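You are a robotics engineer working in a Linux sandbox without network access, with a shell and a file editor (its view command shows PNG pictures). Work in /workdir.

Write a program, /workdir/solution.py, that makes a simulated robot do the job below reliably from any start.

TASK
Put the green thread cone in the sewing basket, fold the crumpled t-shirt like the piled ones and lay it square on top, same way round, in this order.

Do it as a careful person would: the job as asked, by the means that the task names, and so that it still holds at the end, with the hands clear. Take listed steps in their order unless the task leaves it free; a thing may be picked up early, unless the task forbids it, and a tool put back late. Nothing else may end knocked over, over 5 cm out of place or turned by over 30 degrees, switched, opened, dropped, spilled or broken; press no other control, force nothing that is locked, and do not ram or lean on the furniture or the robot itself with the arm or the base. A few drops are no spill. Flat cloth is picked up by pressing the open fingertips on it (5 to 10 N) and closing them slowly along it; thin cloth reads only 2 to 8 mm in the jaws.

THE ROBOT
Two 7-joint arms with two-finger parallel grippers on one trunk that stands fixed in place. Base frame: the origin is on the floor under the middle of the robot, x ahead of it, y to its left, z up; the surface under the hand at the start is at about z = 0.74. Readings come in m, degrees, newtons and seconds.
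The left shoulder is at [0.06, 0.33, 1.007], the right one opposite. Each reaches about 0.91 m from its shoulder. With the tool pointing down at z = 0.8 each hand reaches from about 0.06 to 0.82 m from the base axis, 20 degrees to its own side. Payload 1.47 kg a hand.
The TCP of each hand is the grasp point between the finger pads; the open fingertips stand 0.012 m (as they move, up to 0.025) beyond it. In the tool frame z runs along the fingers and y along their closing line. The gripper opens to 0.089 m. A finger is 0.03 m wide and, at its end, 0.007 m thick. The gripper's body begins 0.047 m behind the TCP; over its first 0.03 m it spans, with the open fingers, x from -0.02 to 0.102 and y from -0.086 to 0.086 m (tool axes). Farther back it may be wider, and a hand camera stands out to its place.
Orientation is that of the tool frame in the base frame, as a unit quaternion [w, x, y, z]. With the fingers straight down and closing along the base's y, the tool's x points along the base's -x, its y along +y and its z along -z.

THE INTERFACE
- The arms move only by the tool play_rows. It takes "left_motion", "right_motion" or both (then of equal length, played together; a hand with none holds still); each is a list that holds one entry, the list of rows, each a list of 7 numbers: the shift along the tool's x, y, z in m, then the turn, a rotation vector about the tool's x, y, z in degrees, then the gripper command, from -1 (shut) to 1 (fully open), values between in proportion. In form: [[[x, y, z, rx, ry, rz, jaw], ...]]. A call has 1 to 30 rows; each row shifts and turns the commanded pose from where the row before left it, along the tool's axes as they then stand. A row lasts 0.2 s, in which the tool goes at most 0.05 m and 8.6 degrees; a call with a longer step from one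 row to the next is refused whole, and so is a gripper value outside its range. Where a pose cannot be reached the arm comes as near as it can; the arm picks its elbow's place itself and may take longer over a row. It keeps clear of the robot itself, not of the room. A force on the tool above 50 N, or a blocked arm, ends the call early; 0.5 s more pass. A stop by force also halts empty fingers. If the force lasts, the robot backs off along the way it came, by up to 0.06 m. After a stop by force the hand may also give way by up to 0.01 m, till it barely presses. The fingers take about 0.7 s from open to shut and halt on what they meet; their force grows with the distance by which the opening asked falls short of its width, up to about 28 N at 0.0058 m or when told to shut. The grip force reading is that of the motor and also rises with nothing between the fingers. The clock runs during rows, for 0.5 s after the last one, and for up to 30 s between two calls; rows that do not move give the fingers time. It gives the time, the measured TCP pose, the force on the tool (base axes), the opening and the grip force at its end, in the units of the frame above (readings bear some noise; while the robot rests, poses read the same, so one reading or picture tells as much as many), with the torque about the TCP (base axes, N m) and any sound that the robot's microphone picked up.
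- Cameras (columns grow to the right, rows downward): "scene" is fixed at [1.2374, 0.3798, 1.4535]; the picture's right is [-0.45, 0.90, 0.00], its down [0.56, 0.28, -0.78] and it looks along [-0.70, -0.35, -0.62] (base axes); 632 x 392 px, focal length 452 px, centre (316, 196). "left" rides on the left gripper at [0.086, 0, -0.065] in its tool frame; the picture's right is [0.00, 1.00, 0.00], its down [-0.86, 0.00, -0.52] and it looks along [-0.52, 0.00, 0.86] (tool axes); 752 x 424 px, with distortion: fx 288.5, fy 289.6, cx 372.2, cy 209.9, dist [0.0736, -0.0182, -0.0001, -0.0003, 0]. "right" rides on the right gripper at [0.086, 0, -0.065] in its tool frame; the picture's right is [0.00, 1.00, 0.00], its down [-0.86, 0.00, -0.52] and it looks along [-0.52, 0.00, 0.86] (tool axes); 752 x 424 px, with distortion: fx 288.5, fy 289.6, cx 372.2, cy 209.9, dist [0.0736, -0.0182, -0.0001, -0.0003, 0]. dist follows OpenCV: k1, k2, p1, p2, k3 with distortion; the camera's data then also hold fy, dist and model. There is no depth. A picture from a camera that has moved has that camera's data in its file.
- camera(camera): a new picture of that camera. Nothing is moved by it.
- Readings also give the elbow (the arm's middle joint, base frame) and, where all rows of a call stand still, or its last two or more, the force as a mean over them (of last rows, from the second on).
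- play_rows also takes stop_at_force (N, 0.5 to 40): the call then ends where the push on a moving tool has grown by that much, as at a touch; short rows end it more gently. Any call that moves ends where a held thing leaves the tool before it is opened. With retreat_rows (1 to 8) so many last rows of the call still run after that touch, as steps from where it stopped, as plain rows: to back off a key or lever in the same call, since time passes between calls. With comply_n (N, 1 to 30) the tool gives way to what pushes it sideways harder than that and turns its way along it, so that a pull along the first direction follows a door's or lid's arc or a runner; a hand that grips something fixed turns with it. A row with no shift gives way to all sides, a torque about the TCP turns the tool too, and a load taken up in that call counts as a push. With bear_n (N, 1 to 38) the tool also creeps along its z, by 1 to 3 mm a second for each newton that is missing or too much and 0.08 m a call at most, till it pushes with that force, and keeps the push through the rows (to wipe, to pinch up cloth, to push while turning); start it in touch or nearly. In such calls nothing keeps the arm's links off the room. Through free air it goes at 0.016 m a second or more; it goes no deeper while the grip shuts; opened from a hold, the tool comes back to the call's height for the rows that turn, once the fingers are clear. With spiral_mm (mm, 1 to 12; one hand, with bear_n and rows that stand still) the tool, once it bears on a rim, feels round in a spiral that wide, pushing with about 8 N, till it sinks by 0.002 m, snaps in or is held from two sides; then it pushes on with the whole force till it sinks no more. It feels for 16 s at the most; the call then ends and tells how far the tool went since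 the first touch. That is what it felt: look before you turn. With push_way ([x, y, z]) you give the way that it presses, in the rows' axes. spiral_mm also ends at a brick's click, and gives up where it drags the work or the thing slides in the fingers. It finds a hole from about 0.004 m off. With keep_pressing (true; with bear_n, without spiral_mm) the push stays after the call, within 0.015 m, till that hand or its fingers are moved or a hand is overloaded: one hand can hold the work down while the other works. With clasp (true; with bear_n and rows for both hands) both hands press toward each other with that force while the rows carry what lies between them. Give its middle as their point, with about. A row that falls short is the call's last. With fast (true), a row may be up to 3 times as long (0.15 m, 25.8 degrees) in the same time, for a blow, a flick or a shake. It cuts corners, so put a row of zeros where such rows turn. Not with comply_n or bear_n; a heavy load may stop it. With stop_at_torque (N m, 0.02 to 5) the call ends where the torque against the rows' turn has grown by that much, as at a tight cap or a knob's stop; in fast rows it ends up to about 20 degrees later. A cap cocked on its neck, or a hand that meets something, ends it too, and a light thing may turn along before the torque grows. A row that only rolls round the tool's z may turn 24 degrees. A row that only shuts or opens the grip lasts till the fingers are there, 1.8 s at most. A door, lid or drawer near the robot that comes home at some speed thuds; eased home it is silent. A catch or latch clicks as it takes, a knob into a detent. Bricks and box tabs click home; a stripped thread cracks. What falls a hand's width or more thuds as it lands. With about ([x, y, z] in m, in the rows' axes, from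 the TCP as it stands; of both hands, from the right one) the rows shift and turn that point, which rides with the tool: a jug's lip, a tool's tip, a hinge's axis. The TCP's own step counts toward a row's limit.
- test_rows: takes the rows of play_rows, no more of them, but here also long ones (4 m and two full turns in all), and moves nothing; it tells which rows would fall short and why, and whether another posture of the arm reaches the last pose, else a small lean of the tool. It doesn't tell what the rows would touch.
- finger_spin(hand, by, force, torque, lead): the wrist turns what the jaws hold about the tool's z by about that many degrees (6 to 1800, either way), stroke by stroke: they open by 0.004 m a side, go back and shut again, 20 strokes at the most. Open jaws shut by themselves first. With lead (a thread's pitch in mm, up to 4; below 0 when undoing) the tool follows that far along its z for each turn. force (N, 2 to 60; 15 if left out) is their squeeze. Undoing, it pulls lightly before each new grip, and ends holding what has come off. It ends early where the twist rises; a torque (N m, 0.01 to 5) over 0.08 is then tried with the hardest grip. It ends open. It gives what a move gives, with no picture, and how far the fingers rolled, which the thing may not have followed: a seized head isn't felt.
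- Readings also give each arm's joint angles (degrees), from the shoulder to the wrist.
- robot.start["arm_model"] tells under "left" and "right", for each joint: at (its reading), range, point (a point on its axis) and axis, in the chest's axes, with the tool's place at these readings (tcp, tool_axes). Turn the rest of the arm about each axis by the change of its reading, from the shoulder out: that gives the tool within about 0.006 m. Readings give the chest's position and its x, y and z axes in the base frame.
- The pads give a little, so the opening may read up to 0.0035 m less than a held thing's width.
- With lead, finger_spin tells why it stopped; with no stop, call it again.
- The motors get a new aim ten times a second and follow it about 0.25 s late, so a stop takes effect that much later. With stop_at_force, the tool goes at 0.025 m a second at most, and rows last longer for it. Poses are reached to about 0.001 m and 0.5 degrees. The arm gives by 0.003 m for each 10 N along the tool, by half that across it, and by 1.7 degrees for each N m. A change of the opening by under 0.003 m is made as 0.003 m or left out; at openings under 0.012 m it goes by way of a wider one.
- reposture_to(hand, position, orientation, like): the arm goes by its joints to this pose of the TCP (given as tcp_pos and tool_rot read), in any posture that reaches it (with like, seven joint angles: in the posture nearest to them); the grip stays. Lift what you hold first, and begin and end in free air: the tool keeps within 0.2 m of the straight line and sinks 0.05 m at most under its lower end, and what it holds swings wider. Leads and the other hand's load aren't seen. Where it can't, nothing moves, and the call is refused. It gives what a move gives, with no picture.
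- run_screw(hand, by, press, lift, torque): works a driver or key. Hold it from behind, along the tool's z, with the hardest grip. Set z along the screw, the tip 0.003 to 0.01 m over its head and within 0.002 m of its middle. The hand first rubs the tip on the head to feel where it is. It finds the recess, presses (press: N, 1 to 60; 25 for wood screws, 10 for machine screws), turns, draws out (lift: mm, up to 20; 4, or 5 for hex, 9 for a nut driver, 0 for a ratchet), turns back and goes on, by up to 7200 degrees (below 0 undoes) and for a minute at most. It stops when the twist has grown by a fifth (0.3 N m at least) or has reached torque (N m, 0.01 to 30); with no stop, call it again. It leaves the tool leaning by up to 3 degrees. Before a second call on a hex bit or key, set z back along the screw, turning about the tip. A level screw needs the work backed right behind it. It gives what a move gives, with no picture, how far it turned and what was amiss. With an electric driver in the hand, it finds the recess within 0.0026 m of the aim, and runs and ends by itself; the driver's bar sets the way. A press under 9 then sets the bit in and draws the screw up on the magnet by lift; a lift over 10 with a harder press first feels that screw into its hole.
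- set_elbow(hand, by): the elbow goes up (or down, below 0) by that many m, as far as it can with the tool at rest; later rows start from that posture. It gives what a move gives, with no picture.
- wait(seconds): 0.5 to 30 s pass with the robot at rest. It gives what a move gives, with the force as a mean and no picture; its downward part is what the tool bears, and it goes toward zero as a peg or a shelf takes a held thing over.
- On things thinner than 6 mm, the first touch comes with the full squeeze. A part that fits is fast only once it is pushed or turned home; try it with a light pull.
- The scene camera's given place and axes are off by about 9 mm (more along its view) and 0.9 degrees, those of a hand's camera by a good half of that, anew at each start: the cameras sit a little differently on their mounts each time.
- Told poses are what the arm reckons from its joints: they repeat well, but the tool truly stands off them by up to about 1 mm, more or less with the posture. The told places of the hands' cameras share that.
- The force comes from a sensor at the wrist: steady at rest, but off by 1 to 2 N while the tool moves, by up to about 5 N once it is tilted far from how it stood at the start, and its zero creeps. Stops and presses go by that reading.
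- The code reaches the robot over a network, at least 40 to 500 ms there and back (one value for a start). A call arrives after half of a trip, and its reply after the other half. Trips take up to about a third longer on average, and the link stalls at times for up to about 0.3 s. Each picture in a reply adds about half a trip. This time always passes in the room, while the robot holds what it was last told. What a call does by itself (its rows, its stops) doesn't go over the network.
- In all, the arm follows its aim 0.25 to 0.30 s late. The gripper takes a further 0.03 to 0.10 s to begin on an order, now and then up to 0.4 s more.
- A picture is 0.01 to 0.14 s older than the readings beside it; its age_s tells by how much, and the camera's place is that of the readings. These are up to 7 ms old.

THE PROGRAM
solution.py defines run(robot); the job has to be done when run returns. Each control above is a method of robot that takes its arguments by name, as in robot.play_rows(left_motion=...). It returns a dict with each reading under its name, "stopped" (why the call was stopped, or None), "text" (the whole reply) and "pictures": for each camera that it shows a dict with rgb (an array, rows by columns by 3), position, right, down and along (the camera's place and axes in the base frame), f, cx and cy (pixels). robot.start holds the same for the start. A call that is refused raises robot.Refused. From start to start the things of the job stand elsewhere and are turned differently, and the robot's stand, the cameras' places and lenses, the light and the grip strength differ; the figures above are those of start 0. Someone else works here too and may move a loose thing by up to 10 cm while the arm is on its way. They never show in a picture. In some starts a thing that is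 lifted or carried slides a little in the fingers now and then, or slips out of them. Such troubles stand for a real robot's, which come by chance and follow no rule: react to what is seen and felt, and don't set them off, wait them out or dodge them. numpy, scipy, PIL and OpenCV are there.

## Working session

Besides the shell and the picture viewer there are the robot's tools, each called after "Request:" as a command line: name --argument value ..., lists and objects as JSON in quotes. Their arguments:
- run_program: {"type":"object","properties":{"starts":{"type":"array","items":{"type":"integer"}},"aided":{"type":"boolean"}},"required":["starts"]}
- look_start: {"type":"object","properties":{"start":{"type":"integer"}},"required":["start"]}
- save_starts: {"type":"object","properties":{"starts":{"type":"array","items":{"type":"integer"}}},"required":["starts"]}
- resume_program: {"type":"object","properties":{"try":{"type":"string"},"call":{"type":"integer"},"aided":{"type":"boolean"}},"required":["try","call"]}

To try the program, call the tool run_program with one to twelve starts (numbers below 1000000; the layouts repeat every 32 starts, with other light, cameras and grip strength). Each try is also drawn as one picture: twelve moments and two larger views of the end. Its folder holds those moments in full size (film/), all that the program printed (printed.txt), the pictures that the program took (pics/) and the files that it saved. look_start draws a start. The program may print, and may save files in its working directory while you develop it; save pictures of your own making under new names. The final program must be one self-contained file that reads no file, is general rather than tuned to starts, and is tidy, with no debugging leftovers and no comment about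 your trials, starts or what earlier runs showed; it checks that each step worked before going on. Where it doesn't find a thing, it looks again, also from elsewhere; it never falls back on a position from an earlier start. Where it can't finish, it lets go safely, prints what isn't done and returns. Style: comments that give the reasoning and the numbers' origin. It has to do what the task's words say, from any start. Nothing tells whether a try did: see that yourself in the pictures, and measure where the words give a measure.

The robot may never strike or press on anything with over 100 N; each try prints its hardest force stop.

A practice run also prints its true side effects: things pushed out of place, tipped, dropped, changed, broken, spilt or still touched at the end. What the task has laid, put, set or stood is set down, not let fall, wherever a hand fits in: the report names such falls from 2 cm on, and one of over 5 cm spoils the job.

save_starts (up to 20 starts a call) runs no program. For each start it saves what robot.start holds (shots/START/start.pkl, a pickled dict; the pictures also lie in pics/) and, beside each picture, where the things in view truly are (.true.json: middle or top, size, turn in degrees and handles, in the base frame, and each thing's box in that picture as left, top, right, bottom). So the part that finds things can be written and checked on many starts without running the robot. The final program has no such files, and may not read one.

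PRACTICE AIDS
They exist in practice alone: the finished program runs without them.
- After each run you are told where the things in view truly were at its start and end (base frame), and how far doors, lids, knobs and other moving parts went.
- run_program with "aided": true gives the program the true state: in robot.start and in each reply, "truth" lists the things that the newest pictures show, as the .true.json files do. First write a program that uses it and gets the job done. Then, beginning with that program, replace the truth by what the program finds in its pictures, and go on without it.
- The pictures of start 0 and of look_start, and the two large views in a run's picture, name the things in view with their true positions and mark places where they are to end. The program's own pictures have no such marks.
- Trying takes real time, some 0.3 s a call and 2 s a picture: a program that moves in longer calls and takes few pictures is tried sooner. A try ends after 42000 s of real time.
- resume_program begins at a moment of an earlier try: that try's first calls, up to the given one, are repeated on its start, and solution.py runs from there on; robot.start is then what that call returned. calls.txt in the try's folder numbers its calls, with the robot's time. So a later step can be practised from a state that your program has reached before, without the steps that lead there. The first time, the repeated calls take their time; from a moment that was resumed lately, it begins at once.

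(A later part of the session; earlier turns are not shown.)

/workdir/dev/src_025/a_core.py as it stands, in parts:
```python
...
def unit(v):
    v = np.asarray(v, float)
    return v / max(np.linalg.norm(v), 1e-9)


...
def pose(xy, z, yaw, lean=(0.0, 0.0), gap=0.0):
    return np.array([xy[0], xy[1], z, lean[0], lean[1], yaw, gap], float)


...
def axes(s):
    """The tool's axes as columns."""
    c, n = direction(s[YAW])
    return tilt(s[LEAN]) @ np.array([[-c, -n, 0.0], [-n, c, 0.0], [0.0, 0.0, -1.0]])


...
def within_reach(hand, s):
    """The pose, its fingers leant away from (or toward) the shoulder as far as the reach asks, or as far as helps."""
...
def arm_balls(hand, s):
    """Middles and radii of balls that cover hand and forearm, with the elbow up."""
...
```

View /workdir/dev/v.png

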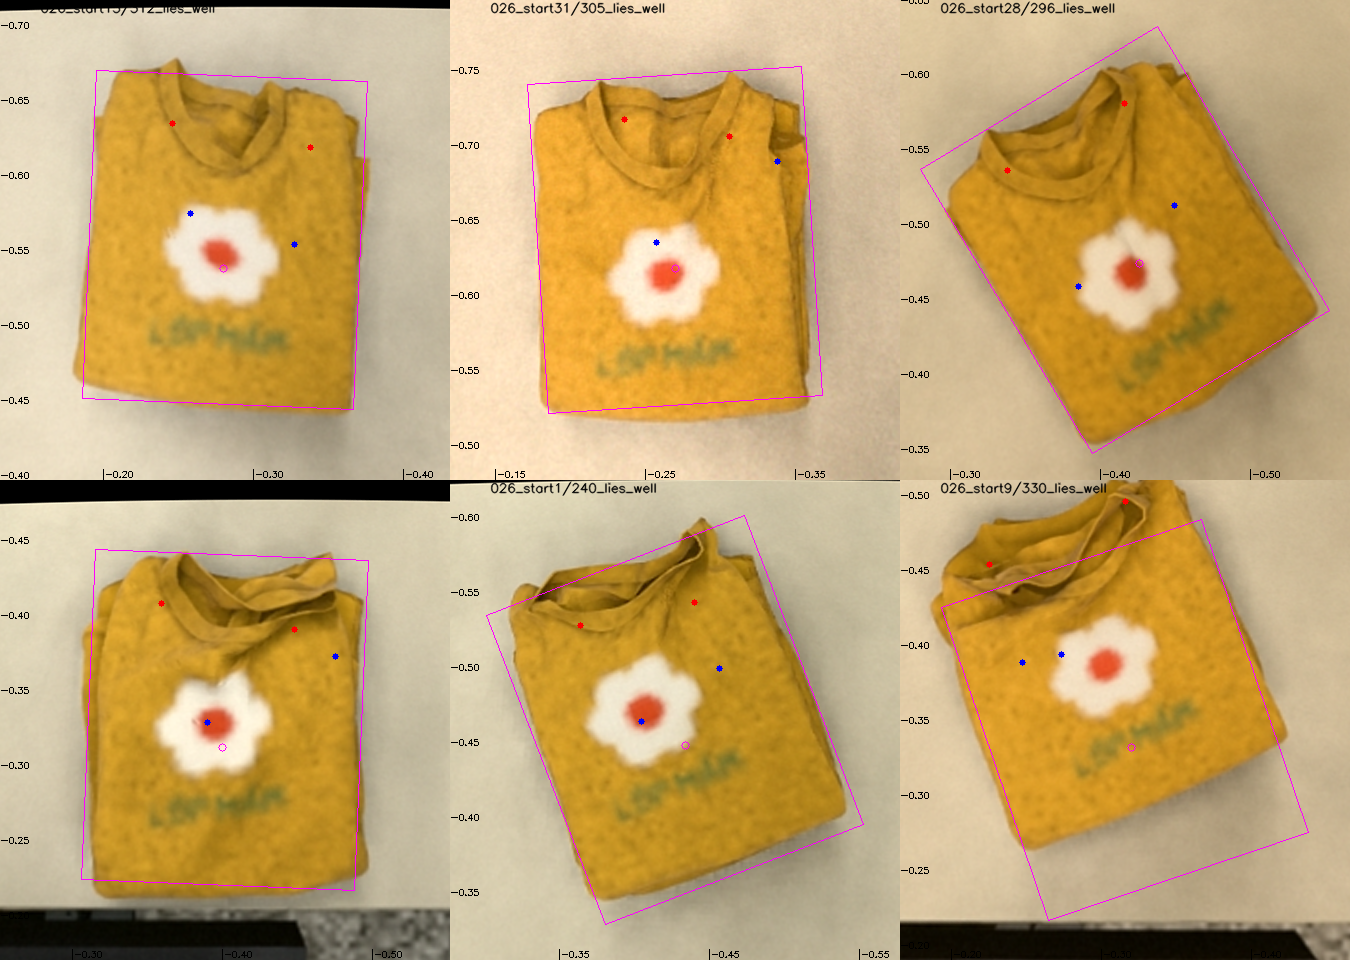

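```bash
cd /workdir; cp -r src dev/src_026; for s in 22 13; do echo == $s; grep -nE "PAIR|fold:|pinch_edge|release|reset|untwist|repo|TROUBLE|!!" runs/026_start$s/log.txt | tail -62 | head -50 | cut -c1-250; done
```

```text
== 22
136:   !! stopped in row 15 (left hand): the force on the tool changed by as much as was asked; the commanded pose now lies on the row's line, as far along as the tool got
138:160 play release:923 t=275.9 r=29 l[0.725 0.038 0.891] F[0.1 0.4 0.9] w0.0304 j[16 52 13 56 -9 64 47] r[ 0.735 -0.387  0.892] F[-0.2  0.3  0. ] w0.0304 j[ 15  54 -41  58  36  79 -37]
140:163 repo untwist:300 t=281.8 r=2 r[ 0.495 -0.178  1.292] F[ 0.1  0.3 -0.2] w0.0888 j[23 -4  0 72 -7 96 21]
143:   PAIR [31, 66] (37, [([10.0, -3.0, 163.0], [13.0, -4.0, 163.0]), ([5.0, 9.0, 242.0], [7.0, 9.0, 242.0])])
151:   !! stopped in row 8 (left hand): the force on the tool changed by as much as was asked; the commanded pose now lies on the row's line, as far along as the tool got
153:173 play release:923 t=307.5 r=20 l[0.728 0.053 0.891] F[0.4 0.  1. ] w0.0297 j[15 51 13 58 -8 63  7] r[ 0.733 -0.404  0.89 ] F[-0.2  0.2  0. ] w0.0297 j[ -4  48  -5  59   7  73 -70]
157:   PAIR [46, 143] (14, [([10.0, 2.0, 192.0], [13.0, 0.0, 192.0]), ([0.0, -0.0, 112.0], [0.0, 0.0, 112.0])])
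165:   !! stopped in row 11 (left hand): the force on the tool changed by as much as was asked; the commanded pose now lies on the row's line, as far along as the tool got
167:185 play release:923 t=337.3 r=24 l[0.727 0.074 0.891] F[0.7 0.  0.7] w0.0297 j[16 51  8 57 -4 66 57] r[ 0.732 -0.425  0.889] F[-0.2  0.4  0.2] w0.0297 j[ -1  50 -14  57  14  75  31]
177:197 play release:923 t=362.4 r=19 r[ 0.456 -0.39   0.898] F[-0.5  0.4  0.1] w0.0299 j[ 17  -7 -29 136   8  53   3]
181:   PAIR [145, 152] (11, [([0.0, 0.0, 206.0], [0.0, 0.0, 206.0]), ([0.0, 0.0, 188.0], [0.0, 0.0, 188.0])])
189:   !! stopped in row 13 (left hand): the force on the tool changed by as much as was asked; the commanded pose now lies on the row's line, as far along as the tool got
191:209 play release:923 t=389.1 r=24 l[0.726 0.046 0.89 ] F[ 0.7 -0.2  0.7] w0.0304 j[ 14  51  15  57 -10  63  41] r[ 0.734 -0.401  0.891] F[-0.5  0.1 -0.1] w0.0299 j[  6  50 -25  58  22  76 -12]
195:   PAIR [43, 150] (36, [([19.0, 6.0, 197.0], [19.0, 6.0, 197.0]), ([-0.0, -0.0, 70.0], [-0.0, -0.0, 70.0])])
203:   !! stopped in row 11 (right hand): the force on the tool changed by as much as was asked; the commanded pose now lies on the row's line, as far along as the tool got
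205:221 play release:923 t=425.6 r=21 l[0.724 0.013 0.89 ] F[0.4 0.4 0.7] w0.0304 j[19 52 11 56 -7 61 83] r[ 0.735 -0.359  0.891] F[-0.5  0.2  0.3] w0.0299 j[ 12  50 -28  60  25  75  57]
209:   PAIR [146, 65] (36, [([0.0, 0.0, 252.0], [0.0, 0.0, 252.0]), ([5.0, 8.0, 237.0], [5.0, 8.0, 237.0])])
216:231 play release:923 t=450.8 r=17 l[ 0.368 -0.037  0.895] F[0.1 0.  0.7] w0.0299 j[ 14   7  38 124  -8  49 143] r[ 0.715 -0.077  0.896] F[-0.1  0.5  0.7] w0.0297 j[ 10  49  19  59 -14  68 -44]
219:   PAIR [13, 152] (80, [([26.0, -14.0, 152.0], [26.0, -14.0, 152.0]), ([10.0, -0.0, 179.0], [10.0, -0.0, 179.0])])
220:   PAIR [152, 64] (39, [([0.0, -0.0, 179.0], [0.0, 0.0, 179.0]), ([10.0, -2.0, 167.0], [10.0, -2.0, 167.0])])
228:   !! stopped in row 15 (right hand): the force on the tool changed by as much as was asked; the commanded pose now lies on the row's line, as far along as the tool got
230:243 play release:923 t=480.7 r=19 l[0.693 0.054 0.891] F[0.4 0.4 0.7] w0.0304 j[24 48 -2 60  5 69 94] r[ 0.694 -0.406  0.889] F[0.1 0.5 0.2] w0.0297 j[  -3   38   -7   76    8   67 -113]
234:   PAIR [62, 31] (9, [([0.0, 0.0, 182.0], [0.0, 0.0, 182.0]), ([0.0, 0.0, 182.0], [0.0, 0.0, 182.0])])
242:   !! stopped in row 4 (left hand): the force on the tool changed by as much as was asked; the commanded pose now lies on the row's line, as far along as the tool got
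244:255 play release:923 t=508.0 r=18 l[0.332 0.038 0.888] F[ 0.  -0.3  0.6] w0.0304 j[ 39 -14  11 150 -13  33  61] r[ 0.347 -0.225  0.892] F[0.  0.9 0.9] w0.0299 j[ 28 -30  -8 159  -8  48  27]
248:   PAIR [177, 94] (11, [([0.0, 0.0, 181.0], [23.0, 9.0, 181.0]), ([0.0, 0.0, 181.0], [-0.0, 25.0, 181.0])])
249:   PAIR [106, 102] (37, [([10.0, 0.0, 181.0], [10.0, 25.0, 181.0]), ([20.0, 0.0, 181.0], [20.0, 25.0, 181.0])])
253:263 play fold:1470 t=526.0 r=68 l[ 0.674 -0.072  0.788] F[0.1 0.  1.7] w0.0032 j[ 50  62 -20  60  -7  51  46] r[ 0.36  -0.033  0.775] F[-0.2  0.8  1. ] w0.0028 j[ 14  11  29 146  61  15 -17]
254:264 play fold:1473 t=528.0 r=23 l[ 0.674 -0.091  0.786] F[ 0.5 -0.5  1.3] w0.0205 j[ 50  63 -20  58  -6  50  47] r[ 0.36  -0.053  0.775] F[0.1 0.9 0.9] w0.0196 j[ 12   9  29 148  63  17 -20]
255:265 play release:923 t=530.1 r=16 l[ 0.655 -0.1    0.892] F[ 0.3 -0.3  1.6] w0.0304 j[ 53  53 -20  58  -7  60  45] r[ 0.36  -0.074  0.88 ] F[0.  0.8 0.6] w0.0297 j[  8 -15  24 150  47  38  -4]
257:267 repo go_alone:786 t=533.8 r=2 l[0.419 0.301 1.064] F[0.1 0.6 1.4] w0.0304 j[  4 -23   0 124   0  79  30]
259:270 repo untwist:300 t=538.7 r=1 r[ 0.502 -0.094  1.252] F[0.  0.8 0.6] w0.0888 j[ -2   0  35  74 -10  90  32]
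263:   PAIR [2, 37] (140, [([35.0, -20.0, 150.0], [35.0, -45.0, 150.0]), ([10.0, -3.0, 165.0], [10.0, -28.0, 165.0])])
264:   PAIR [186, 107] (19, [([10.0, 0.0, 180.0], [10.0, -25.0, 180.0]), ([0.0, 0.0, 180.0], [4.0, -24.0, 180.0])])
269:277 play fold:1470 t=556.0 r=58 l[ 0.366 -0.16   0.776] F[0.7 0.6 1.6] w0.0039 j[ 30  32  22 123 -44   2  90] r[ 0.683 -0.112  0.789] F[-0.2  1.3  0.2] w0.0032 j[ 22  60   8  56 -30  77  38]
270:278 play fold:1473 t=558.7 r=30 l[ 0.366 -0.14   0.776] F[0.8 0.7 1.2] w0.0200 j[ 28  30  22 127 -44   0  89] r[ 0.683 -0.092  0.788] F[-0.1  0.9  0.7] w0.0205 j[ 24  60   8  57 -30  75  40]
271:279 play release:923 t=560.9 r=20 l[ 0.358 -0.119  0.881] F[0.3 0.7 0.8] w0.0299 j[ -7  16  61 134 -25  14  72] r[ 0.678 -0.072  0.893] F[-0.1  1.1  0.3] w0.0304 j[ 26  50   9  57 -30  80  38]
273:   !! stopped in row 7 (left hand): the arm was blocked (forearm on something outside); the commanded pose is now the measured one
274:   TROUBLE stopped in row 7 (left hand): the arm was blocked (forearm on something outside); the commanded pose is now the measured one move go go_alone
276:283 repo let_go:939 t=568.7 r=2 l[0.42  0.3   1.065] F[0.4 0.4 0.8] w0.0823 j[  4 -23   0 123   0  80  30]
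278:285 repo let_go:939 t=572.2 r=1 r[ 0.419 -0.548  1.064] F[-0.1  0.7  0.6] w0.0823 j[-29 -11  -2 113   0  78  -6]
280:288 repo untwist:300 t=577.5 r=1 r[ 0.495 -0.178  1.292] F[-0.1  1.   0.9] w0.0883 j[16 -5  6 72 -6 95 21]
283:   PAIR [14, 118] (68, [([12.0, -38.0, 108.0], [12.0, -38.0, 108.0]), ([0.0, -0.0, 138.0], [0.0, -0.0, 138.0])])
291:   !! stopped in row 12 (right hand): the force on the tool changed by as much as was asked; the commanded pose now lies on the row's line, as far along as the tool got
293:298 play release:923 t=605.3 r=23 l[0.727 0.066 0.89 ] F[0.1 0.8 1. ] w0.0299 j[ 27  52 -12  56  14  67  17] r[ 0.734 -0.42   0.891] F[0.  0.6 0.8] w0.0304 j[  0  50 -17  57  16  75 -47]
295:301 repo untwist:300 t=610.9 r=1 l[0.42  0.299 1.065] F[0.4 0.  0.8] w0.0888 j[  4 -23   0 123   0  80  30]
298:   PAIR [141, 105] (8, [([0.0, 0.0, 255.0], [0.0, 0.0, 255.0]), ([0.0, -0.0, 157.0], [0.0, 0.0, 157.0])])
307:311 play release:923 t=640.3 r=22 l[0.729 0.076 0.891] F[0.4 0.4 1.2] w0.0297 j[15 51  9 56 -5 66 74] r[ 0.734 -0.431  0.891] F[0.  0.7 0.7] w0.0299 j[  4  52 -27  56  24  77  27]
311:   PAIR [45, 150] (13, [([9.0, -4.0, 157.0], [9.0, -4.0, 157.0]), ([0.0, -0.0, 133.0], [0.0, -0.0, 133.0])])
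318:   !! left hand out of reach, approached as far as the arm can: row 15 (row 15: the arm would meet the other arm; short by 0.02 m and 4.0 degrees)
== 13
41:53 repo untwist:300 t=70.9 r=2 r[ 0.42  -0.377  1.064] F[0.  0.2 0.1] w0.0889 j[ -7 -23   0 123   0  79  18]
50:   !! stopped in row 1 (left hand): the force on the tool changed by as much as was asked; the commanded pose now lies on the row's line, as far along as the tool got
53:65 repo untwist:300 t=94.9 r=1 r[ 0.416 -0.107  1.312] F[-0.1 -0.1  0.3] w0.0889 j[ 30  -8   8  72 -10 102  34]
56:69 repo untwist:300 t=100.2 r=1 r[ 0.42  -0.376  1.065] F[-0.2  0.1  0.3] w0.0889 j[ -7 -23   0 123   0  79  18]
61:76 repo untwist:300 t=108.8 r=2 r[ 0.463 -0.028  1.287] F[-0.1  0.4  0.2] w0.0889 j[ 37   2   6  66 -13  94  41]
65:80 repo untwist:300 t=115.2 r=2 r[ 0.42  -0.377  1.065] F[0.1 0.2 0.2] w0.0889 j[ -7 -23   0 123   0  80  17]
70:86 play release:923 t=133.6 r=22 l[0.46  0.207 0.9  ] F[ 0.2 -0.3  0. ] w0.0296 j[  8  -6   5 136  14  48  24]
72:89 repo untwist:300 t=138.9 r=1 r[ 0.463 -0.028  1.287] F[-0.1  0.1  0.2] w0.0889 j[ 30   3  14  66 -14  94  41]
78:   !! stopped in row 1 (left hand): the force on the tool changed by as much as was asked; the commanded pose now lies on the row's line, as far along as the tool got
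82:99 play release:923 t=160.2 r=26 l[0.458 0.206 0.897] F[-0.1 -0.1 -0.1] w0.0296 j[  7  -6   6 136  13  48  25]
92:111 play release:923 t=188.3 r=28 l[0.459 0.206 0.896] F[ 0.1 -0.5 -0.1] w0.0296 j[  8  -6   5 136  13  48  25]
94:114 repo untwist:300 t=193.5 r=1 r[ 0.464 -0.027  1.287] F[ 0.  -0.1  0.3] w0.0889 j[ 25   2  19  67 -14  94  41]
100:   !! stopped in row 1 (left hand): the force on the tool changed by as much as was asked; the commanded pose now lies on the row's line, as far along as the tool got
104:124 play release:923 t=214.5 r=29 l[0.458 0.206 0.897] F[ 0.2 -0.7  0. ] w0.0296 j[  9  -6   4 136  13  48  24]
106:127 repo untwist:300 t=219.7 r=1 r[ 0.463 -0.028  1.287] F[0.  0.2 0.1] w0.0889 j[ 47   2  -4  66 -13  94  40]
110:131 repo untwist:300 t=226.2 r=1 r[ 0.42  -0.376  1.065] F[-0.1  0.4  0. ] w0.0889 j[ -7 -23   0 123   0  79  18]
113:   !! stopped in row 1 (left hand): the force on the tool changed by as much as was asked; the commanded pose now lies on the row's line, as far along as the tool got
117:138 play release:923 t=246.2 r=30 l[0.46  0.205 0.897] F[ 0.1 -0.7  0.1] w0.0296 j[  9  -6   5 136  13  48  24]
119:141 repo untwist:300 t=251.4 r=1 r[ 0.463 -0.028  1.287] F[ 0.1  0.1 -0.1] w0.0889 j[ 32   2  12  67 -13  94  41]
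128:151 play release:923 t=272.5 r=35 l[0.461 0.205 0.898] F[-0.1 -0.3 -0.3] w0.0304 j[  9  -6   4 136  13  48  25]
137:162 play release:923 t=295.3 r=22 l[0.462 0.204 0.898] F[ 0.  -0.6  0.2] w0.0296 j[ 13  -5   1 136  13  48  25]
141:   PAIR [143, 151] (9, [([0.0, -0.0, 155.0], [0.0, 0.0, 155.0]), ([0.0, -0.0, 178.0], [0.0, -0.0, 178.0])])
149:   !! stopped in row 14 (right hand): the force on the tool changed by as much as was asked; the commanded pose now lies on the row's line, as far along as the tool got
151:174 play release:923 t=325.8 r=22 l[0.734 0.178 0.891] F[ 0.1 -0.5  0.2] w0.0304 j[12 49 -1 59  4 70 -4] r[ 0.736 -0.189  0.892] F[-0.5  0.1 -0.1] w0.0296 j[13 51 -4 54  6 75  0]
155:   PAIR [148, 145] (15, [([0.0, 0.0, 221.0], [0.0, 0.0, 221.0]), ([0.0, -0.0, 99.0], [0.0, -0.0, 99.0])])
163:   !! stopped in row 9 (right hand): the force on the tool changed by as much as was asked; the commanded pose now lies on the row's line, as far along as the tool got
165:186 play release:923 t=354.8 r=17 l[0.733 0.171 0.892] F[ 0.  -0.5  0.3] w0.0299 j[13 48 -1 59  4 70 64] r[ 0.733 -0.185  0.893] F[-0.1  0.2  0.1] w0.0304 j[16 48 -9 60 10 70 76]
169:   PAIR [145, 91] (20, [([0.0, 0.0, 248.0], [0.0, 0.0, 248.0]), ([0.0, 0.0, 224.0], [4.0, 1.0, 224.0])])
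177:   !! stopped in row 8 (right hand): the force on the tool changed by as much as was asked; the commanded pose now lies on the row's line, as far along as the tool got
179:198 play release:923 t=386.1 r=23 l[0.734 0.212 0.892] F[ 0.1 -0.7 -0.1] w0.0299 j[ 4 49  9 57 -4 73 14] r[ 0.734 -0.22   0.891] F[0.4 0.5 0. ] w0.0299 j[12 49 -7 58  8 73 26]
189:210 play release:923 t=412.6 r=18 r[ 0.46  -0.218  0.9  ] F[ 0.1  0.1 -0.3] w0.0299 j[ 28  -7 -16 137  11  48  24]
193:   PAIR [152, 146] (7, [([0.0, 0.0, 197.0], [0.0, 0.0, 197.0]), ([0.0, -0.0, 162.0], [0.0, -0.0, 162.0])])
201:   !! stopped in row 13 (right hand): the force on the tool changed by as much as was asked; the commanded pose now lies on the row's line, as far along as the tool got
203:222 play release:923 t=440.6 r=23 l[0.734 0.214 0.892] F[ 0.1 -0.5 -0.2] w0.0296 j[ 4 49 10 58 -5 73 23] r[ 0.734 -0.228  0.891] F[ 0.1  0.  -0.3] w0.0296 j[ 15  49 -13  58  14  74  26]
207:   PAIR [45, 52] (7, [([0.0, -0.0, 176.0], [0.0, 0.0, 176.0]), ([0.0, -0.0, 176.0], [0.0, -0.0, 176.0])])
215:   !! stopped in row 6 (right hand): the force on the tool changed by as much as was asked; the commanded pose now lies on the row's line, as far along as the tool got
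217:234 play release:923 t=474.0 r=20 l[0.336 0.145 0.889] F[-0.3 -1.   0.2] w0.0296 j[ 20 -31  18 162   5  36  34] r[ 0.336 -0.141  0.887] F[ 0.2 -0.1 -0.3] w0.0296 j[ 44 -29  -7 161 -18  36  50]
221:   PAIR [201, 103] (18, [([-10.0, 0.0, 179.0], [10.0, 14.0, 179.0]), ([0.0, -0.0, 179.0], [0.0, 25.0, 179.0])])
222:   PAIR [48, 78] (67, [([20.0, -0.0, 179.0], [20.0, 25.0, 179.0]), ([29.0, 7.0, 194.0], [29.0, 32.0, 194.0])])
226:242 play fold:1470 t=493.6 r=48 l[0.664 0.005 0.792] F[-0.1 -0.7 -0.1] w0.0029 j[ 36  58  -5  59 -14  66  40] r[0.373 0.055 0.772] F[ 0.2 -0.3  0.6] w0.0031 j[ 16  22  34 137  37   7  11]
227:243 play fold:1473 t=495.9 r=24 l[ 0.664 -0.015  0.792] F[-0.2 -1.1  0.1] w0.0200 j[ 38  59  -5  58 -14  65  41] r[0.372 0.035 0.773] F[0.2 0.6 1.9] w0.0200 j[ 11  21  37 139  40   8   7]
228:244 play release:923 t=498.1 r=15 l[ 0.654 -0.026  0.899] F[-0.5 -0.8 -0.2] w0.0299 j[ 39  51  -5  55 -14  74  39] r[0.372 0.013 0.878] F[0.3 0.  0.1] w0.0299 j[  6  -3  38 141  41  29  11]
230:247 repo untwist:300 t=503.8 r=1 r[ 0.472 -0.029  1.247] F[ 0.4 -0.2 -0.1] w0.0889 j[ 29  -1  13  78 -12  86  41]
231:248 repo untwist:300 t=505.5 r=1 l[0.42  0.364 1.065] F[ 0.3 -0.9  0.4] w0.0889 j[ -5 -23   0 123   0  79  20]
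235:   PAIR [32, 72] (73, [([26.0, -15.0, 149.0], [26.0, -40.0, 149.0]), ([10.0, -0.0, 179.0], [10.0, -25.0, 179.0])])
236:   PAIR [202, 104] (18, [([0.0, -0.0, 179.0], [-0.0, -25.0, 179.0]), ([-10.0, 0.0, 179.0], [7.0, -16.0, 179.0])])
241:255 play fold:1470 t=524.2 r=68 l[ 0.368 -0.071  0.775] F[ 0.3 -1.4  0.3] w0.0029 j[ -1  30  46 136 -13   6  50] r[ 0.666 -0.02   0.791] F[0.1 0.2 0.4] w0.0047 j[ 36  59  -6  58 -14  68  39]
242:256 play fold:1473 t=526.4 r=27 l[ 0.368 -0.052  0.775] F[ 0.3 -1.6  0.3] w0.0200 j[ -6  29  49 139 -13   6  48] r[ 0.666 -0.     0.791] F[ 0.1 -0.4  0.2] w0.0195 j[ 37  60  -5  56 -13  68  40]
243:257 play release:923 t=529.5 r=22 l[ 0.368 -0.03   0.88 ] F[ 0.2 -1.4 -0.1] w0.0299 j[-48  20  92 141  -4  22  43] r[0.657 0.013 0.898] F[0.  0.  0.2] w0.0296 j[ 38  49  -6  58 -14  72  39]
245:260 repo untwist:300 t=536.9 r=2 l[0.42  0.363 1.065] F[ 0.1 -1.5  0. ] w0.0889 j[ -6 -23   0 123   0  80  20]
```

```bash
cd /workdir; sed -n '/find:/,/FIT/p' runs/026_start28/log.txt | head -90 | cut -c1-230; for s in 0 1 3 9 13 14 16 22 24 26 31; do echo -n "$s: "; grep -E "play carry" runs/026_start$s/log.txt | sed -n '3,5p' | sed -E 's/.* ([lr]\[[^]]*\]).*(w[0-9.]+).*/\1 \2/' | tr '\n' ' '; echo; done
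```

```text
43 came find:1107 right [([[0.468, -0.09, 0.741], [0.466, -0.115, 0.741], [0.528, -0.15, 0.741], [0.406, -0.132, 0.747]], [0.542, -0.09, 0.75], 0.23, 0.808)]
45 play go_alone:786 t=48.4 r=2 l[0.495 0.262 1.312] F[ 0.5 -0.3 -0.7] w0.0889 j[17 -6 -5 70 -4 98 10] r[ 0.42  -0.408  1.065] F[-0.2  0.   0.1] w0.0889 j[ 24 -25 -29 122 -12  81  24]
46 repo untwist:300 t=49.9 r=1 r[ 0.42  -0.408  1.065] F[-0.1 -0.1  0.1] w0.0889 j[-12 -22   0 122   0  79  13]
47 came find:1107 left [([[0.468, -0.09, 0.741], [0.466, -0.115, 0.741], [0.528, -0.15, 0.741], [0.406, -0.132, 0.747]], [0.542, -0.09, 0.75], 0.23, 0.808)]
49 play go_alone:786 t=52.4 r=2 l[0.42  0.333 1.065] F[ 0.  -0.3  0.1] w0.0889 j[ 12 -24 -10 123  -4  80  28] r[ 0.31  -0.322  1.017] F[-0.1 -0.3  0.3] w0.0889 j[ -2 -57   3 154   2  73   0]
50 came find:1112 right [([[0.468, -0.09, 0.741], [0.466, -0.115, 0.741], [0.528, -0.15, 0.741], [0.406, -0.132, 0.747]], [0.542, -0.09, 0.75], 0.23, 0.808)]
52 play go_alone:786 t=56.8 r=4 l[ 0.33  -0.306  0.88 ] F[ 0.1  0.3 -0.5] w0.0760 j[ 54  43  19  75 -16  55   8] r[ 0.4   -0.458  1.065] F[ 0.  -0.1  0. ] w0.0889 j[-13 -23  -6 123  -3  80   7]
53 came carry:1163 left [([[0.468, -0.09, 0.741], [0.466, -0.115, 0.741], [0.528, -0.15, 0.741], [0.406, -0.132, 0.747]], [0.542, -0.09, 0.75], 0.23, 0.808)]
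54 play carry:1166 t=57.8 r=1 l[ 0.329 -0.307  0.859] F[ 0.   0.4 -0.6] w0.0760 j[ 54  44  18  76 -16  52   9]
55 play carry:1167 t=61.2 r=2 l[ 0.33  -0.306  0.79 ] F[ 0.   0.1 -0.2] w0.0760 j[ 55  50  17  78 -18  44  10]
56 play carry:1169 t=62.4 r=1 l[ 0.33  -0.306  0.79 ] F[ 0.6 -0.5  1.5] w0.0417 j[ 55  49  17  79 -18  44  10]
57 play carry:1173 t=64.3 r=2 l[ 0.358 -0.231  0.88 ] F[ 0.3  0.3 -0.4] w0.0000 j[ 48  31  18  93 -13  48  12] 
   !! stopped in row 6 (left hand): the held thing left the tool; the commanded pose is now the measured one
   TROUBLE stopped in row 6 (left hand): the held thing left the tool; the commanded pose is now the measured one move carry run
58 play let_go:938 t=65.9 r=1 l[ 0.358 -0.231  0.914] F[ 0.2  0.3 -0.7] w0.0300 j[ 47  29  18  91 -12  53  11]
59 repo let_go:939 t=67.7 r=1 l[0.42  0.333 1.065] F[ 0.  -0.2  0. ] w0.0300 j[  0 -23   0 124   0  79  24]
60 play let_go:938 t=68.8 r=1 r[ 0.4   -0.458  1.065] F[0.2 0.  0.2] w0.0889 j[-13 -23  -6 123  -3  80   7]
61 repo let_go:939 t=70.5 r=1 r[ 0.42  -0.409  1.064] F[0.1 0.  0.2] w0.0889 j[-10 -22  -2 122   0  79  13]
63 play go_alone:786 t=73.4 r=2 l[0.42  0.332 1.065] F[ 0.1 -0.5  0.1] w0.0889 j[  0 -23   0 124   0  80  25] r[ 0.415 -0.138  1.312] F[ 0.1 -0.1  0.1] w0.0889 j[  2 -13  24  75  -3 101  26]
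64 repo untwist:300 t=74.8 r=1 r[ 0.415 -0.138  1.312] F[0.1 0.1 0.3] w0.0889 j[ 28 -11   6  75  -9 101  30]
65 came find:1107 right [([[0.468, -0.09, 0.741], [0.466, -0.115, 0.741], [0.528, -0.15, 0.741], [0.406, -0.132, 0.747]], [0.542, -0.09, 0.75], 0.23, 0.808)]
67 play go_alone:786 t=78.6 r=3 l[0.495 0.262 1.311] F[ 0.5 -0.2 -0.9] w0.0889 j[ 6 -6  4 70 -2 98  9] r[ 0.42  -0.408  1.066] F[ 0.1 -0.1  0.1] w0.0889 j[ 12 -23 -19 122  -8  80  20]
68 repo untwist:300 t=79.8 r=1 r[ 0.42  -0.407  1.065] F[-0.2 -0.1  0.2] w0.0889 j[-12 -21   0 122   0  80  13]
69 came find:1107 left [([[0.468, -0.09, 0.741], [0.466, -0.115, 0.741], [0.528, -0.15, 0.741], [0.406, -0.132, 0.747]], [0.542, -0.09, 0.75], 0.23, 0.808)]
71 play go_alone:786 t=82.5 r=2 l[0.42  0.332 1.065] F[ 0.  -0.3  0.1] w0.0889 j[  0 -23   0 124   0  79  24] r[ 0.317 -0.281  1.017] F[ 0.  -0.1  0.1] w0.0889 j[  2 -54   8 152   5  72   6]
72 came find:1112 right [([[0.468, -0.09, 0.741], [0.466, -0.115, 0.741], [0.528, -0.15, 0.741], [0.406, -0.132, 0.747]], [0.542, -0.09, 0.75], 0.23, 0.808)]
74 play go_alone:786 t=87.4 r=3 l[ 0.339 -0.266  0.878] F[ 0.  -0.2  0.1] w0.0753 j[ 46  46  30  70 -22  70  11] r[ 0.4   -0.458  1.065] F[0.2 0.  0.3] w0.0889 j[-13 -22  -6 123  -2  80   7]
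75 came carry:1163 left [([[0.468, -0.09, 0.741], [0.466, -0.115, 0.741], [0.528, -0.15, 0.741], [0.406, -0.132, 0.747]], [0.542, -0.09, 0.75], 0.23, 0.808)]
76 play carry:1166 t=88.3 r=1 l[ 0.34  -0.266  0.859] F[-0.2 -0.3  0.1] w0.0753 j[ 46  47  29  71 -23  67  12]
77 play carry:1167 t=91.7 r=2 l[ 0.339 -0.266  0.788] F[ 0.  -0.2  0.1] w0.0753 j[ 47  52  27  74 -25  60  13]
78 play carry:1169 t=93.4 r=2 l[ 0.339 -0.266  0.788] F[ 0.  -0.3  0.1] w0.0421 j[ 47  52  27  74 -25  60  13]
79 play carry:1173 t=95.2 r=2 l[ 0.363 -0.203  0.879] F[ 0.  -0.2  0.1] w0.0000 j[ 38  35  29  87 -19  62  13] 
   !! heard: thud 
   !! stopped in row 6 (left hand): the held thing left the tool; the commanded pose is now the measured one
   TROUBLE stopped in row 6 (left hand): the held thing left the tool; the commanded pose is now the measured one move carry run
80 play let_go:938 t=96.8 r=1 l[ 0.362 -0.203  0.915] F[-0.3 -0.1 -0.1] w0.0300 j[ 38  33  30  84 -17  67  12]
81 repo let_go:939 t=99.4 r=2 l[0.421 0.331 1.065] F[ 0.  -0.4  0. ] w0.0300 j[  0 -23   0 123   0  80  25]
82 play let_go:938 t=100.6 r=1 r[ 0.4   -0.458  1.065] F[-0.1 -0.1  0.4] w0.0889 j[-13 -23  -6 123  -2  80   7]
83 repo let_go:939 t=102.3 r=1 r[ 0.42  -0.408  1.065] F[ 0.  -0.3  0.3] w0.0889 j[-10 -22  -1 122  -1  79  13]
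85 play go_alone:786 t=105.9 r=2 l[0.421 0.331 1.065] F[ 0.  -0.3 -0.1] w0.0889 j[  0 -23   0 123   0  80  25] r[ 0.416 -0.138  1.311] F[-0.1 -0.2  0.1] w0.0889 j[  2 -13  24  75  -3 101  26]
86 repo untwist:300 t=107.2 r=2 r[ 0.415 -0.137  1.312] F[0.2 0.  0.6] w0.0889 j[ 27 -12   6  76  -9 101  31]
87 came find:1107 right [([[0.468, -0.09, 0.741], [0.466, -0.115, 0.741], [0.528, -0.15, 0.741], [0.406, -0.132, 0.747]], [0.542, -0.09, 0.75], 0.23, 0.808)]
89 play go_alone:786 t=111.0 r=3 l[0.496 0.263 1.312] F[ 0.3 -0.2 -0.8] w0.0889 j[ 6 -6  4 70 -3 98  9] r[ 0.42  -0.408  1.065] F[ 0.  -0.1  0.3] w0.0889 j[ 13 -23 -21 122  -8  80  21]
90 repo untwist:300 t=112.2 r=1 r[ 0.42  -0.408  1.065] F[0.1 0.  0.4] w0.0889 j[-12 -22   0 122   0  79  13]
91 came find:1107 left [([[0.468, -0.09, 0.741], [0.466, -0.115, 0.741], [0.528, -0.15, 0.741], [0.406, -0.132, 0.747]], [0.542, -0.09, 0.75], 0.23, 0.808)]
93 play go_alone:786 t=114.8 r=2 l[0.42  0.333 1.065] F[-0.1  0.   0.1] w0.0889 j[  0 -23   0 123   0  80  24] r[ 0.316 -0.268  1.017] F[ 0.2 -0.4  0.3] w0.0889 j[  2 -54  11 152   5  72   8]
94 came find:1112 right [([[0.468, -0.09, 0.741], [0.466, -0.115, 0.741], [0.528, -0.15, 0.741], [0.406, -0.132, 0.747]], [0.542, -0.09, 0.75], 0.23, 0.808)]
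96 play go_alone:786 t=119.5 r=4 l[ 0.337 -0.257  0.879] F[ 0.   0.  -0.1] w0.0753 j[ 45  44  30  74 -22  68  11] r[ 0.399 -0.458  1.065] F[-0.1 -0.1  0.5] w0.0889 j[-13 -23  -6 123  -2  80   6]
97 came carry:1163 left [([[0.468, -0.09, 0.741], [0.466, -0.115, 0.741], [0.528, -0.15, 0.741], [0.406, -0.132, 0.747]], [0.542, -0.09, 0.75], 0.23, 0.808)]
98 play carry:1166 t=120.6 r=1 l[ 0.337 -0.257  0.859] F[ 0.  -0.2 -0.2] w0.0753 j[ 45  45  29  75 -22  66  12]
99 play carry:1167 t=124.0 r=3 l[ 0.337 -0.257  0.789] F[-0.2  0.   0. ] w0.0753 j[ 46  50  27  78 -25  58  13]
100 play carry:1169 t=125.9 r=2 l[ 0.337 -0.257  0.789] F[ 0.  -0.1  0.2] w0.0421 j[ 46  50  27  78 -25  58  13]
101 play carry:1173 t=130.0 r=5 l[0.492 0.143 0.88 ] F[-0.4 -0.7 -0.1] w0.0000 j[  7   7  17 125  -2  49   0] 
   !! stopped in row 18 (left hand): the held thing left the tool; the commanded pose is now the measured one
   TROUBLE stopped in row 18 (left hand): the held thing left the tool; the commanded pose is now the measured one move carry run
102 play let_go:938 t=131.7 r=1 l[0.491 0.143 0.916] F[ 0.   0.  -0.1] w0.0300 j[  7   3  17 122  -1  55   0]
103 repo let_go:939 t=133.2 r=1 l[0.419 0.332 1.066] F[ 0.2 -0.2 -0.4] w0.0300 j[ -1 -23   0 124   0  80  25]
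104 play let_go:938 t=134.4 r=1 r[ 0.399 -0.458  1.065] F[0.1 0.  0.3] w0.0889 j[-13 -23  -6 123  -2  80   6]
105 repo let_go:939 t=135.3 r=1 r[ 0.419 -0.408  1.065] F[-0.1  0.   0.6] w0.0889 j[-11 -22  -1 122   0  80  13]
107 play go_alone:786 t=138.3 r=2 l[0.42  0.332 1.066] F[-0.1 -0.1 -0.2] w0.0885 j[ -1 -23   0 123   0  80  24] r[ 0.415 -0.137  1.311] F[ 0.1 -0.2  0.2] w0.0889 j[  2 -13  24  75  -3 101  26]
108 repo untwist:300 t=139.6 r=1 r[ 0.415 -0.138  1.312] F[ 0.3 -0.2  0.3] w0.0889 j[ 27 -11   6  75  -9 101  30]
109 came find:1107 right [([[0.468, -0.09, 0.741], [0.466, -0.115, 0.741], [0.528, -0.15, 0.741], [0.406, -0.132, 0.747]], [0.542, -0.09, 0.75], 0.23, 0.808)]
111 play go_alone:786 t=142.5 r=2 l[0.495 0.262 1.312] F[ 0.3 -0.1 -0.9] w0.0885 j[ 5 -7  5 71 -2 98  9] r[ 0.42  -0.407  1.065] F[0.3 0.2 0.2] w0.0889 j[ 13 -23 -21 122  -8  80  21]
112 repo untwist:300 t=143.8 r=1 r[ 0.42  -0.408  1.065] F[ 0.2  0.  -0.3] w0.0889 j[-12 -21   0 122   0  79  13]
113 came find:1107 left [([[0.468, -0.09, 0.741], [0.466, -0.115, 0.741], [0.528, -0.15, 0.741], [0.406, -0.132, 0.747]], [0.542, -0.09, 0.75], 0.23, 0.808)]
115 play go_alone:786 t=146.3 r=2 l[0.42  0.333 1.066] F[-0.1 -0.4  0. ] w0.0885 j[ -1 -23   1 123   0  80  25] r[ 0.495 -0.437  1.312] F[ 0.2 -0.4  0.3] w0.0889 j[ -9  -5  -7  69   4  99 -15]
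116 came find:1107 right [([[0.468, -0.09, 0.741], [0.466, -0.115, 0.741], [0.528, -0.15, 0.741], [0.406, -0.132, 0.747]], [0.542, -0.09, 0.75], 0.23, 0.808)]
118 play go_alone:786 t=149.6 r=2 l[0.41  0.105 1.012] F[ 0.6 -0.3 -0.9] w0.0885 j[ 12 -25  23 137   0  51  34] r[ 0.42  -0.408  1.065] F[ 0.2 -0.1  0.1] w0.0889 j[-11 -22  -1 122   0  79  13]
119 repo untwist:300 t=150.9 r=1 l[0.41  0.105 1.012] F[ 0.7 -0.4 -0.7] w0.0885 j[ 37 -22   1 136 -13  52  44]
120 came find:1112 left [([[0.468, -0.09, 0.741], [0.466, -0.115, 0.741], [0.528, -0.15, 0.741], [0.406, -0.132, 0.747]], [0.542, -0.09, 0.75], 0.23, 0.808)]
122 play go_alone:786 t=153.8 r=2 l[0.474 0.083 0.878] F[0.  0.  0.2] w0.0737 j[ 37   9  -7 122   2  49  -1] r[ 0.42  -0.408  1.065] F[ 0.2 -0.1  0.2] w0.0889 j[-11 -22  -1 122   0  79  13]
123 came carry:1163 left [([[0.468, -0.09, 0.741], [0.466, -0.115, 0.741], [0.528, -0.15, 0.741], [0.406, -0.132, 0.747]], [0.542, -0.09, 0.75], 0.23, 0.808)]
124 play carry:1166 t=154.7 r=1 l[0.474 0.083 0.858] F[ 0.  -0.2  0.4] w0.0737 j[ 37  10  -6 123   2  46  -1]
125 play carry:1167 t=158.1 r=2 l[0.473 0.083 0.788] F[0.  0.  0.2] w0.0737 j[ 36  19  -5 126   3  36  -2]
126 play carry:1169 t=159.8 r=2 l[0.473 0.084 0.788] F[0.1 0.  0.1] w0.0421 j[ 36  19  -5 126   3  36  -2]
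127 play carry:1173 t=163.0 r=4 l[0.568 0.34  0.878] F[ 0.1 -0.4 -0.5] w0.0421 j[ 20  14 -23 116   7  51  -7]
128 came follow_basket:1187 left [([[0.468, -0.09, 0.741], [0.466, -0.115, 0.741], [0.528, -0.15, 0.741], [0.406, -0.132, 0.747]], [0.542, -0.09, 0.75], 0.23, 0.808)]
129 play carry:1179 t=164.3 r=1 l[0.568 0.339 0.818] F[ 0.1 -0.3 -0.4] w0.0421 j[ 19  20 -21 119  10  43  -9]
130 play carry:1180 t=166.3 r=2 l[0.567 0.34  0.792] F[0.  0.2 0.7] w0.0421 j[ 18  23 -20 120  12  39 -10] 
   !! stopped in row 1 (left hand): the force on the tool changed by as much as was asked; the commanded pose now lies on the row's line, as far along as the tool got
131 play carry:1182 t=168.7 r=2 l[0.568 0.339 0.888] F[-0.1  0.  -0.2] w0.0667 j[ 20  13 -22 115   6  53  -6]
133 play go_alone:786 t=171.6 r=2 l[0.42  0.332 1.066] F[ 0.1 -0.1 -0.2] w0.0870 j[ 19 -24 -16 123  -6  80  31] r[ 0.413 -0.137  1.312] F[ 0.3 -0.1 -0.1] w0.0889 j[  2 -14  24  76  -2 100  26]
134 repo untwist:300 t=172.9 r=1 r[ 0.415 -0.138  1.312] F[0.1 0.1 0.1] w0.0889 j[ 27 -12   6  75  -9 101  30]
135 came find:1107 right [([[0.468, -0.09, 0.741], [0.466, -0.115, 0.741], [0.528, -0.15, 0.741], [0.406, -0.132, 0.747]], [0.542, -0.09, 0.75], 0.23, 0.808)]
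137 play go_alone:786 t=175.9 r=2 l[0.505 0.34  1.012] F[ 0.2 -0.1 -0.9] w0.0870 j[ 24 -21 -24 134 -11  48   7] r[ 0.42  -0.408  1.065] F[0.1 0.  0.4] w0.0889 j[ 13 -23 -20 122  -8  80  20]
138 repo untwist:300 t=177.6 r=1 l[0.505 0.34  1.012] F[ 0.5 -0.4 -1.1] w0.0870 j[-23 -20  19 134  10  47  -9]
139 repo untwist:300 t=178.9 r=1 r[ 0.42  -0.407  1.064] F[0.4 0.1 0.2] w0.0889 j[-12 -22   0 122   0  79  13]
140 came find:1112 left [([[0.468, -0.09, 0.741], [0.466, -0.115, 0.741], [0.528, -0.15, 0.741], [0.406, -0.132, 0.747]], [0.542, -0.09, 0.75], 0.23, 0.808)]
142 play go_alone:786 t=180.8 r=1 l[0.509 0.34  1.152] F[ 0.5 -0.4 -1. ] w0.0870 j[-22 -20  17 111   8  70  -7] r[ 0.42  -0.407  1.065] F[ 0.1 -0.1  0.3] w0.0889 j[-12 -22   0 122   0  79  13]
143 came run:1203 left [([[0.468, -0.09, 0.741], [0.466, -0.115, 0.741], [0.528, -0.15, 0.741], [0.406, -0.132, 0.747]], [0.542, -0.09, 0.75], 0.23, 0.808)]
0: l[ 0.522 -0.333  0.792] w0.0420 l[0.626 0.315 0.88 ] w0.0392 l[0.626 0.315 0.821] w0.0392 
1: l[ 0.28  -0.218  0.789] w0.0416 l[0.512 0.408 0.878] w0.0416 l[0.511 0.407 0.819] w0.0416 
3: l[ 0.37  -0.265  0.788] w0.0420 l[0.495 0.406 0.878] w0.0420 l[0.496 0.406 0.819] w0.0420 
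9: l[ 0.277 -0.182  0.789] w0.0420 l[0.467 0.387 0.878] w0.0420 l[0.467 0.387 0.819] w0.0420 
13: l[ 0.35  -0.144  0.788] w0.0421 l[0.535 0.367 0.878] w0.0421 l[0.535 0.367 0.818] w0.0421 
14: l[ 0.568 -0.287  0.791] w0.0421 l[0.659 0.285 0.881] w0.0421 l[0.659 0.284 0.821] w0.0421 
16: l[ 0.238 -0.21   0.789] w0.0421 l[0.379 0.367 0.878] w0.0421 l[0.38  0.366 0.819] w0.0421 
22: l[ 0.407 -0.28   0.79 ] w0.0421 l[0.526 0.213 0.879] w0.0412 l[0.525 0.213 0.819] w0.0412 
24: l[ 0.506 -0.308  0.791] w0.0420 l[0.614 0.27  0.881] w0.0420 l[0.614 0.27  0.821] w0.0420 
26: l[0.507 0.056 0.788] w0.0416 l[0.628 0.576 0.878] w0.0416 l[0.628 0.576 0.819] w0.0416 
31: l[ 0.424 -0.015  0.788] w0.0420 l[0.601 0.532 0.878] w0.0420 l[0.602 0.532 0.818] w0.0420 
```

```bash
cd /workdir; cat > /tmp/wb.py <<'E'
import glob
exec(''.join(open(f).read() for f in sorted(glob.glob('src/[a-d]_*.py'))))
def wrist_bend(hand, s):
    wrist, elbow = arm_balls(hand, s)[0][[-6, -1]]
    return np.degrees(np.arccos(unit(wrist - elbow) @ axes(s)[:, 2]))
print(wrist_bend('left',pose((0.42,0.3),1.04,180)), 80)
for xy in ((0.366,-0.16),(0.368,-0.071),(0.37,0.0),(0.43,-0.05)):
  for base in (0,-10,-20):
    print(xy,base,[round(wrist_bend('left',within_reach('left',pose(xy,0.752,180,(base,-l))))) for l in (0,8,12,16,25)])
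print(wrist_bend('left',pose((0.332,0.038),0.863,182)),33)
E
python3 /tmp/wb.py; grep -hE "play fold:1470" runs/026_start*/log.txt | sed -E 's/.*l\[([^]]*)\] F[^j]*j\[([^]]*)\] r\[([^]]*)\] F[^j]*j\[([^]]*)\].*/L \1 | \2 || R \3 | \4/'
```

```text
92.33146594289026 80
(0.366, -0.16) 0 [56, 45, 40, 35, 25]
(0.366, -0.16) -10 [66, 56, 51, 47, 39]
(0.366, -0.16) -20 [77, 68, 63, 60, 53]
(0.368, -0.071) 0 [49, 39, 34, 30, 24]
(0.368, -0.071) -10 [59, 51, 47, 44, 39]
(0.368, -0.071) -20 [71, 63, 60, 57, 52]
(0.37, 0.0) 0 [44, 36, 32, 29, 26]
(0.37, 0.0) -10 [56, 49, 46, 43, 40]
(0.37, 0.0) -20 [67, 61, 59, 57, 54]
(0.43, -0.05) 0 [51, 42, 38, 35, 30]
(0.43, -0.05) -10 [63, 55, 52, 49, 45]
(0.43, -0.05) -20 [76, 69, 66, 63, 59]
61.10900765139646 33
L  0.717 -0.036  0.788 |  40  64  -8  55 -28  52  42 || R 0.417 0.063 0.777 |   47   23   -1  126 -122   12  176
L  0.395 -0.064  0.775 |  -2  31  46 130   2  15  24 || R  0.715 -0.092  0.788 |  41  64 -28  56   4  65  37
L 0.666 0.022 0.79  |  14  60  21  56 -12  70 109 || R  0.642 -0.128  0.788 | 16 58 -2 57 13 84 98
L  0.726 -0.05   0.788 |  46  65 -20  57 -18  44  43 || R 0.419 0.052 0.778 | 106  51 -68 137 -50 -34 128
L  0.399 -0.055  0.775 |  -3  31  46 132   2  13  26 || R  0.715 -0.053  0.789 |  40  62 -20  57  -4  60  40
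L 0.676 0.034 0.789 |  11  61  23  55 -12  69 114 || R  0.67 -0.1   0.79 |  22  60 -16  56  32  79  96
L 0.676 0.03  0.79  |  35  60  -4  56 -20  69  42 || R 0.363 0.067 0.776 |  22  21  30 135  41  10   8
L  0.365 -0.052  0.775 |   7  23  42 139  22   6  23 || R  0.662 -0.002  0.794 |  37  60  -5  55 -14  70  38
L 0.678 0.083 0.79  |  -1  62  31  60  -9  70 112 || R  0.68 -0.05  0.79 |  22  58  -1  57  11  69 105
L 0.633 0.014 0.79  |  35  59  -2  56 -15  76  40 || R 0.354 0.068 0.775 |   6  25  43 139  11   6  33
L 0.664 0.005 0.792 |  36  58  -5  59 -14  66  40 || R 0.373 0.055 0.772 |  16  22  34 137  37   7  11
L  0.368 -0.071  0.775 |  -1  30  46 136 -13   6  50 || R  0.666 -0.02   0.791 |  36  59  -6  58 -14  68  39
L 0.684 0.062 0.789 |   2  63  35  58 -22  69 121 || R  0.687 -0.076  0.791 | 19 60 -5 56 24 72 97
L 0.677 0.036 0.789 |  40  61 -16  56  -9  69  39 || R 0.363 0.056 0.775 |  26  20  25 136  47  12   1
L  0.357 -0.059  0.774 |   0  26  46 141  -9   3  51 || R 0.658 0.01  0.791 |  30  59   9  58 -28  68  44
L 0.677 0.08  0.789 |   0  64  32  56  -9  73 114 || R  0.682 -0.057  0.789 |  14  59  12  58  -2  68 109
L  0.674 -0.072  0.788 |  50  62 -20  60  -7  51  46 || R  0.36  -0.033  0.775 |  14  11  29 146  61  15 -17
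L  0.366 -0.16   0.776 |  30  32  22 123 -44   2  90 || R  0.683 -0.112  0.789 |  22  60   8  56 -30  77  38
L  0.776 -0.015  0.793 |  27  65   0  54 -12  37  29 || R 0.458 0.056 0.777 |   31   26   15  125 -132   25  175
L  0.442 -0.067  0.778 |   5  31  37 130 -10   4  37 || R  0.719 -0.04   0.789 |  40  62 -20  58  -6  58  42
L 0.672 0.039 0.807 |  14  59  18  55  -8  72 110 || R  0.658 -0.103  0.808 | 14 56 -1 58 20 80 90
L 0.677 0.038 0.79  |  14  61  18  54  -9  70 109 || R  0.663 -0.104  0.789 | 14 58  0 58 21 78 89
L  0.769 -0.033  0.792 | 31 65 -5 55 -3 36 22 || R 0.465 0.057 0.779 |   38   26    8  124 -125   25  175
L  0.451 -0.05   0.775 |  14  29  26 122  26  23   3 || R  0.755 -0.072  0.789 |  39  63 -24  58  -2  51  42
L 0.675 0.031 0.792 |   8  62  32  58 -23  69 112 || R  0.652 -0.097  0.79  | 17 59 -6 58 26 81 92
L 0.736 0.237 0.787 |  15  61   2  55 -28  72  28 || R 0.426 0.271 0.777 |  93  56 -44 100 -42  -6 119
L 0.729 0.202 0.789 | -16  50  28  86   6  36  -3 || R 0.424 0.153 0.778 |  76  49 -15  84 -30  63  82
L 0.607 0.279 0.789 | -23  54  36  76 -15  82 105 || R 0.605 0.138 0.789 |  41  60 -10  57  29  61  96
L 0.673 0.016 0.788 |  41  60 -13  59 -12  65  40 || R 0.36  0.06  0.774 |   9  23  41 139  24   6  22
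L  0.36  -0.061  0.774 |  -1  27  46 140  -5   5  45 || R  0.633 -0.009  0.79  |  35  60  -1  55 -16  76  40
L 0.686 0.074 0.79  |   4  63  32  55 -20  72 119 || R  0.688 -0.07   0.79  | 17 58 -1 59 20 68 97
L 0.673 0.05  0.788 |  37  60 -11  56 -12  71  40 || R 0.363 0.061 0.773 |  22  21  29 136  43  11   3
L  0.355 -0.061  0.776 |  31  21  10 139 -60  -9 105 || R 0.636 0.046 0.792 |  32  59  12  57 -29  69  46
L 0.672 0.092 0.79  |  -1  64  33  55 -10  76 114 || R  0.677 -0.045  0.79  |  14  59  15  57  -4  68 110
L 0.656 0.009 0.791 |  39  60 -10  55  -9  71  35 || R 0.367 0.066 0.774 |  18  23  34 136  34   6  16
L  0.361 -0.05   0.775 |  -7  28  50 140 -11   6  46 || R  0.671 -0.031  0.789 |  24  60  17  57 -38  73  49
L 0.684 0.066 0.791 |   2  63  36  58 -23  70 118 || R  0.681 -0.086  0.79  |   6  62  24  54 -12  74 115
L 0.679 0.146 0.788 |  26  59  -6  58 -15  77  45 || R 0.359 0.085 0.776 |  36  22  15 128  44  22  -7
L 0.67  0.109 0.789 | -15  43  31 112 -29  -1  34 || R  0.382 -0.027  0.775 |  45  24   7 120 -28  55  56
L 0.604 0.163 0.79  | -14  51  29  80   8  72  97 || R 0.634 0.038 0.79  |  30  57   1  60   6  66 101
L  0.664 -0.016  0.788 |  40  60  -6  57 -19  65  45 || R 0.372 0.065 0.776 |  20  22  28 142  -5  -7  48
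L  0.363 -0.063  0.775 |  -2  29  47 138 -15   5  53 || R  0.675 -0.014  0.787 | -125  -66  138   58   17   65   26
L 0.682 0.076 0.79  |   0  64  33  56 -11  71 114 || R  0.686 -0.065  0.789 | -141  -65  141   55   45   77   91
```

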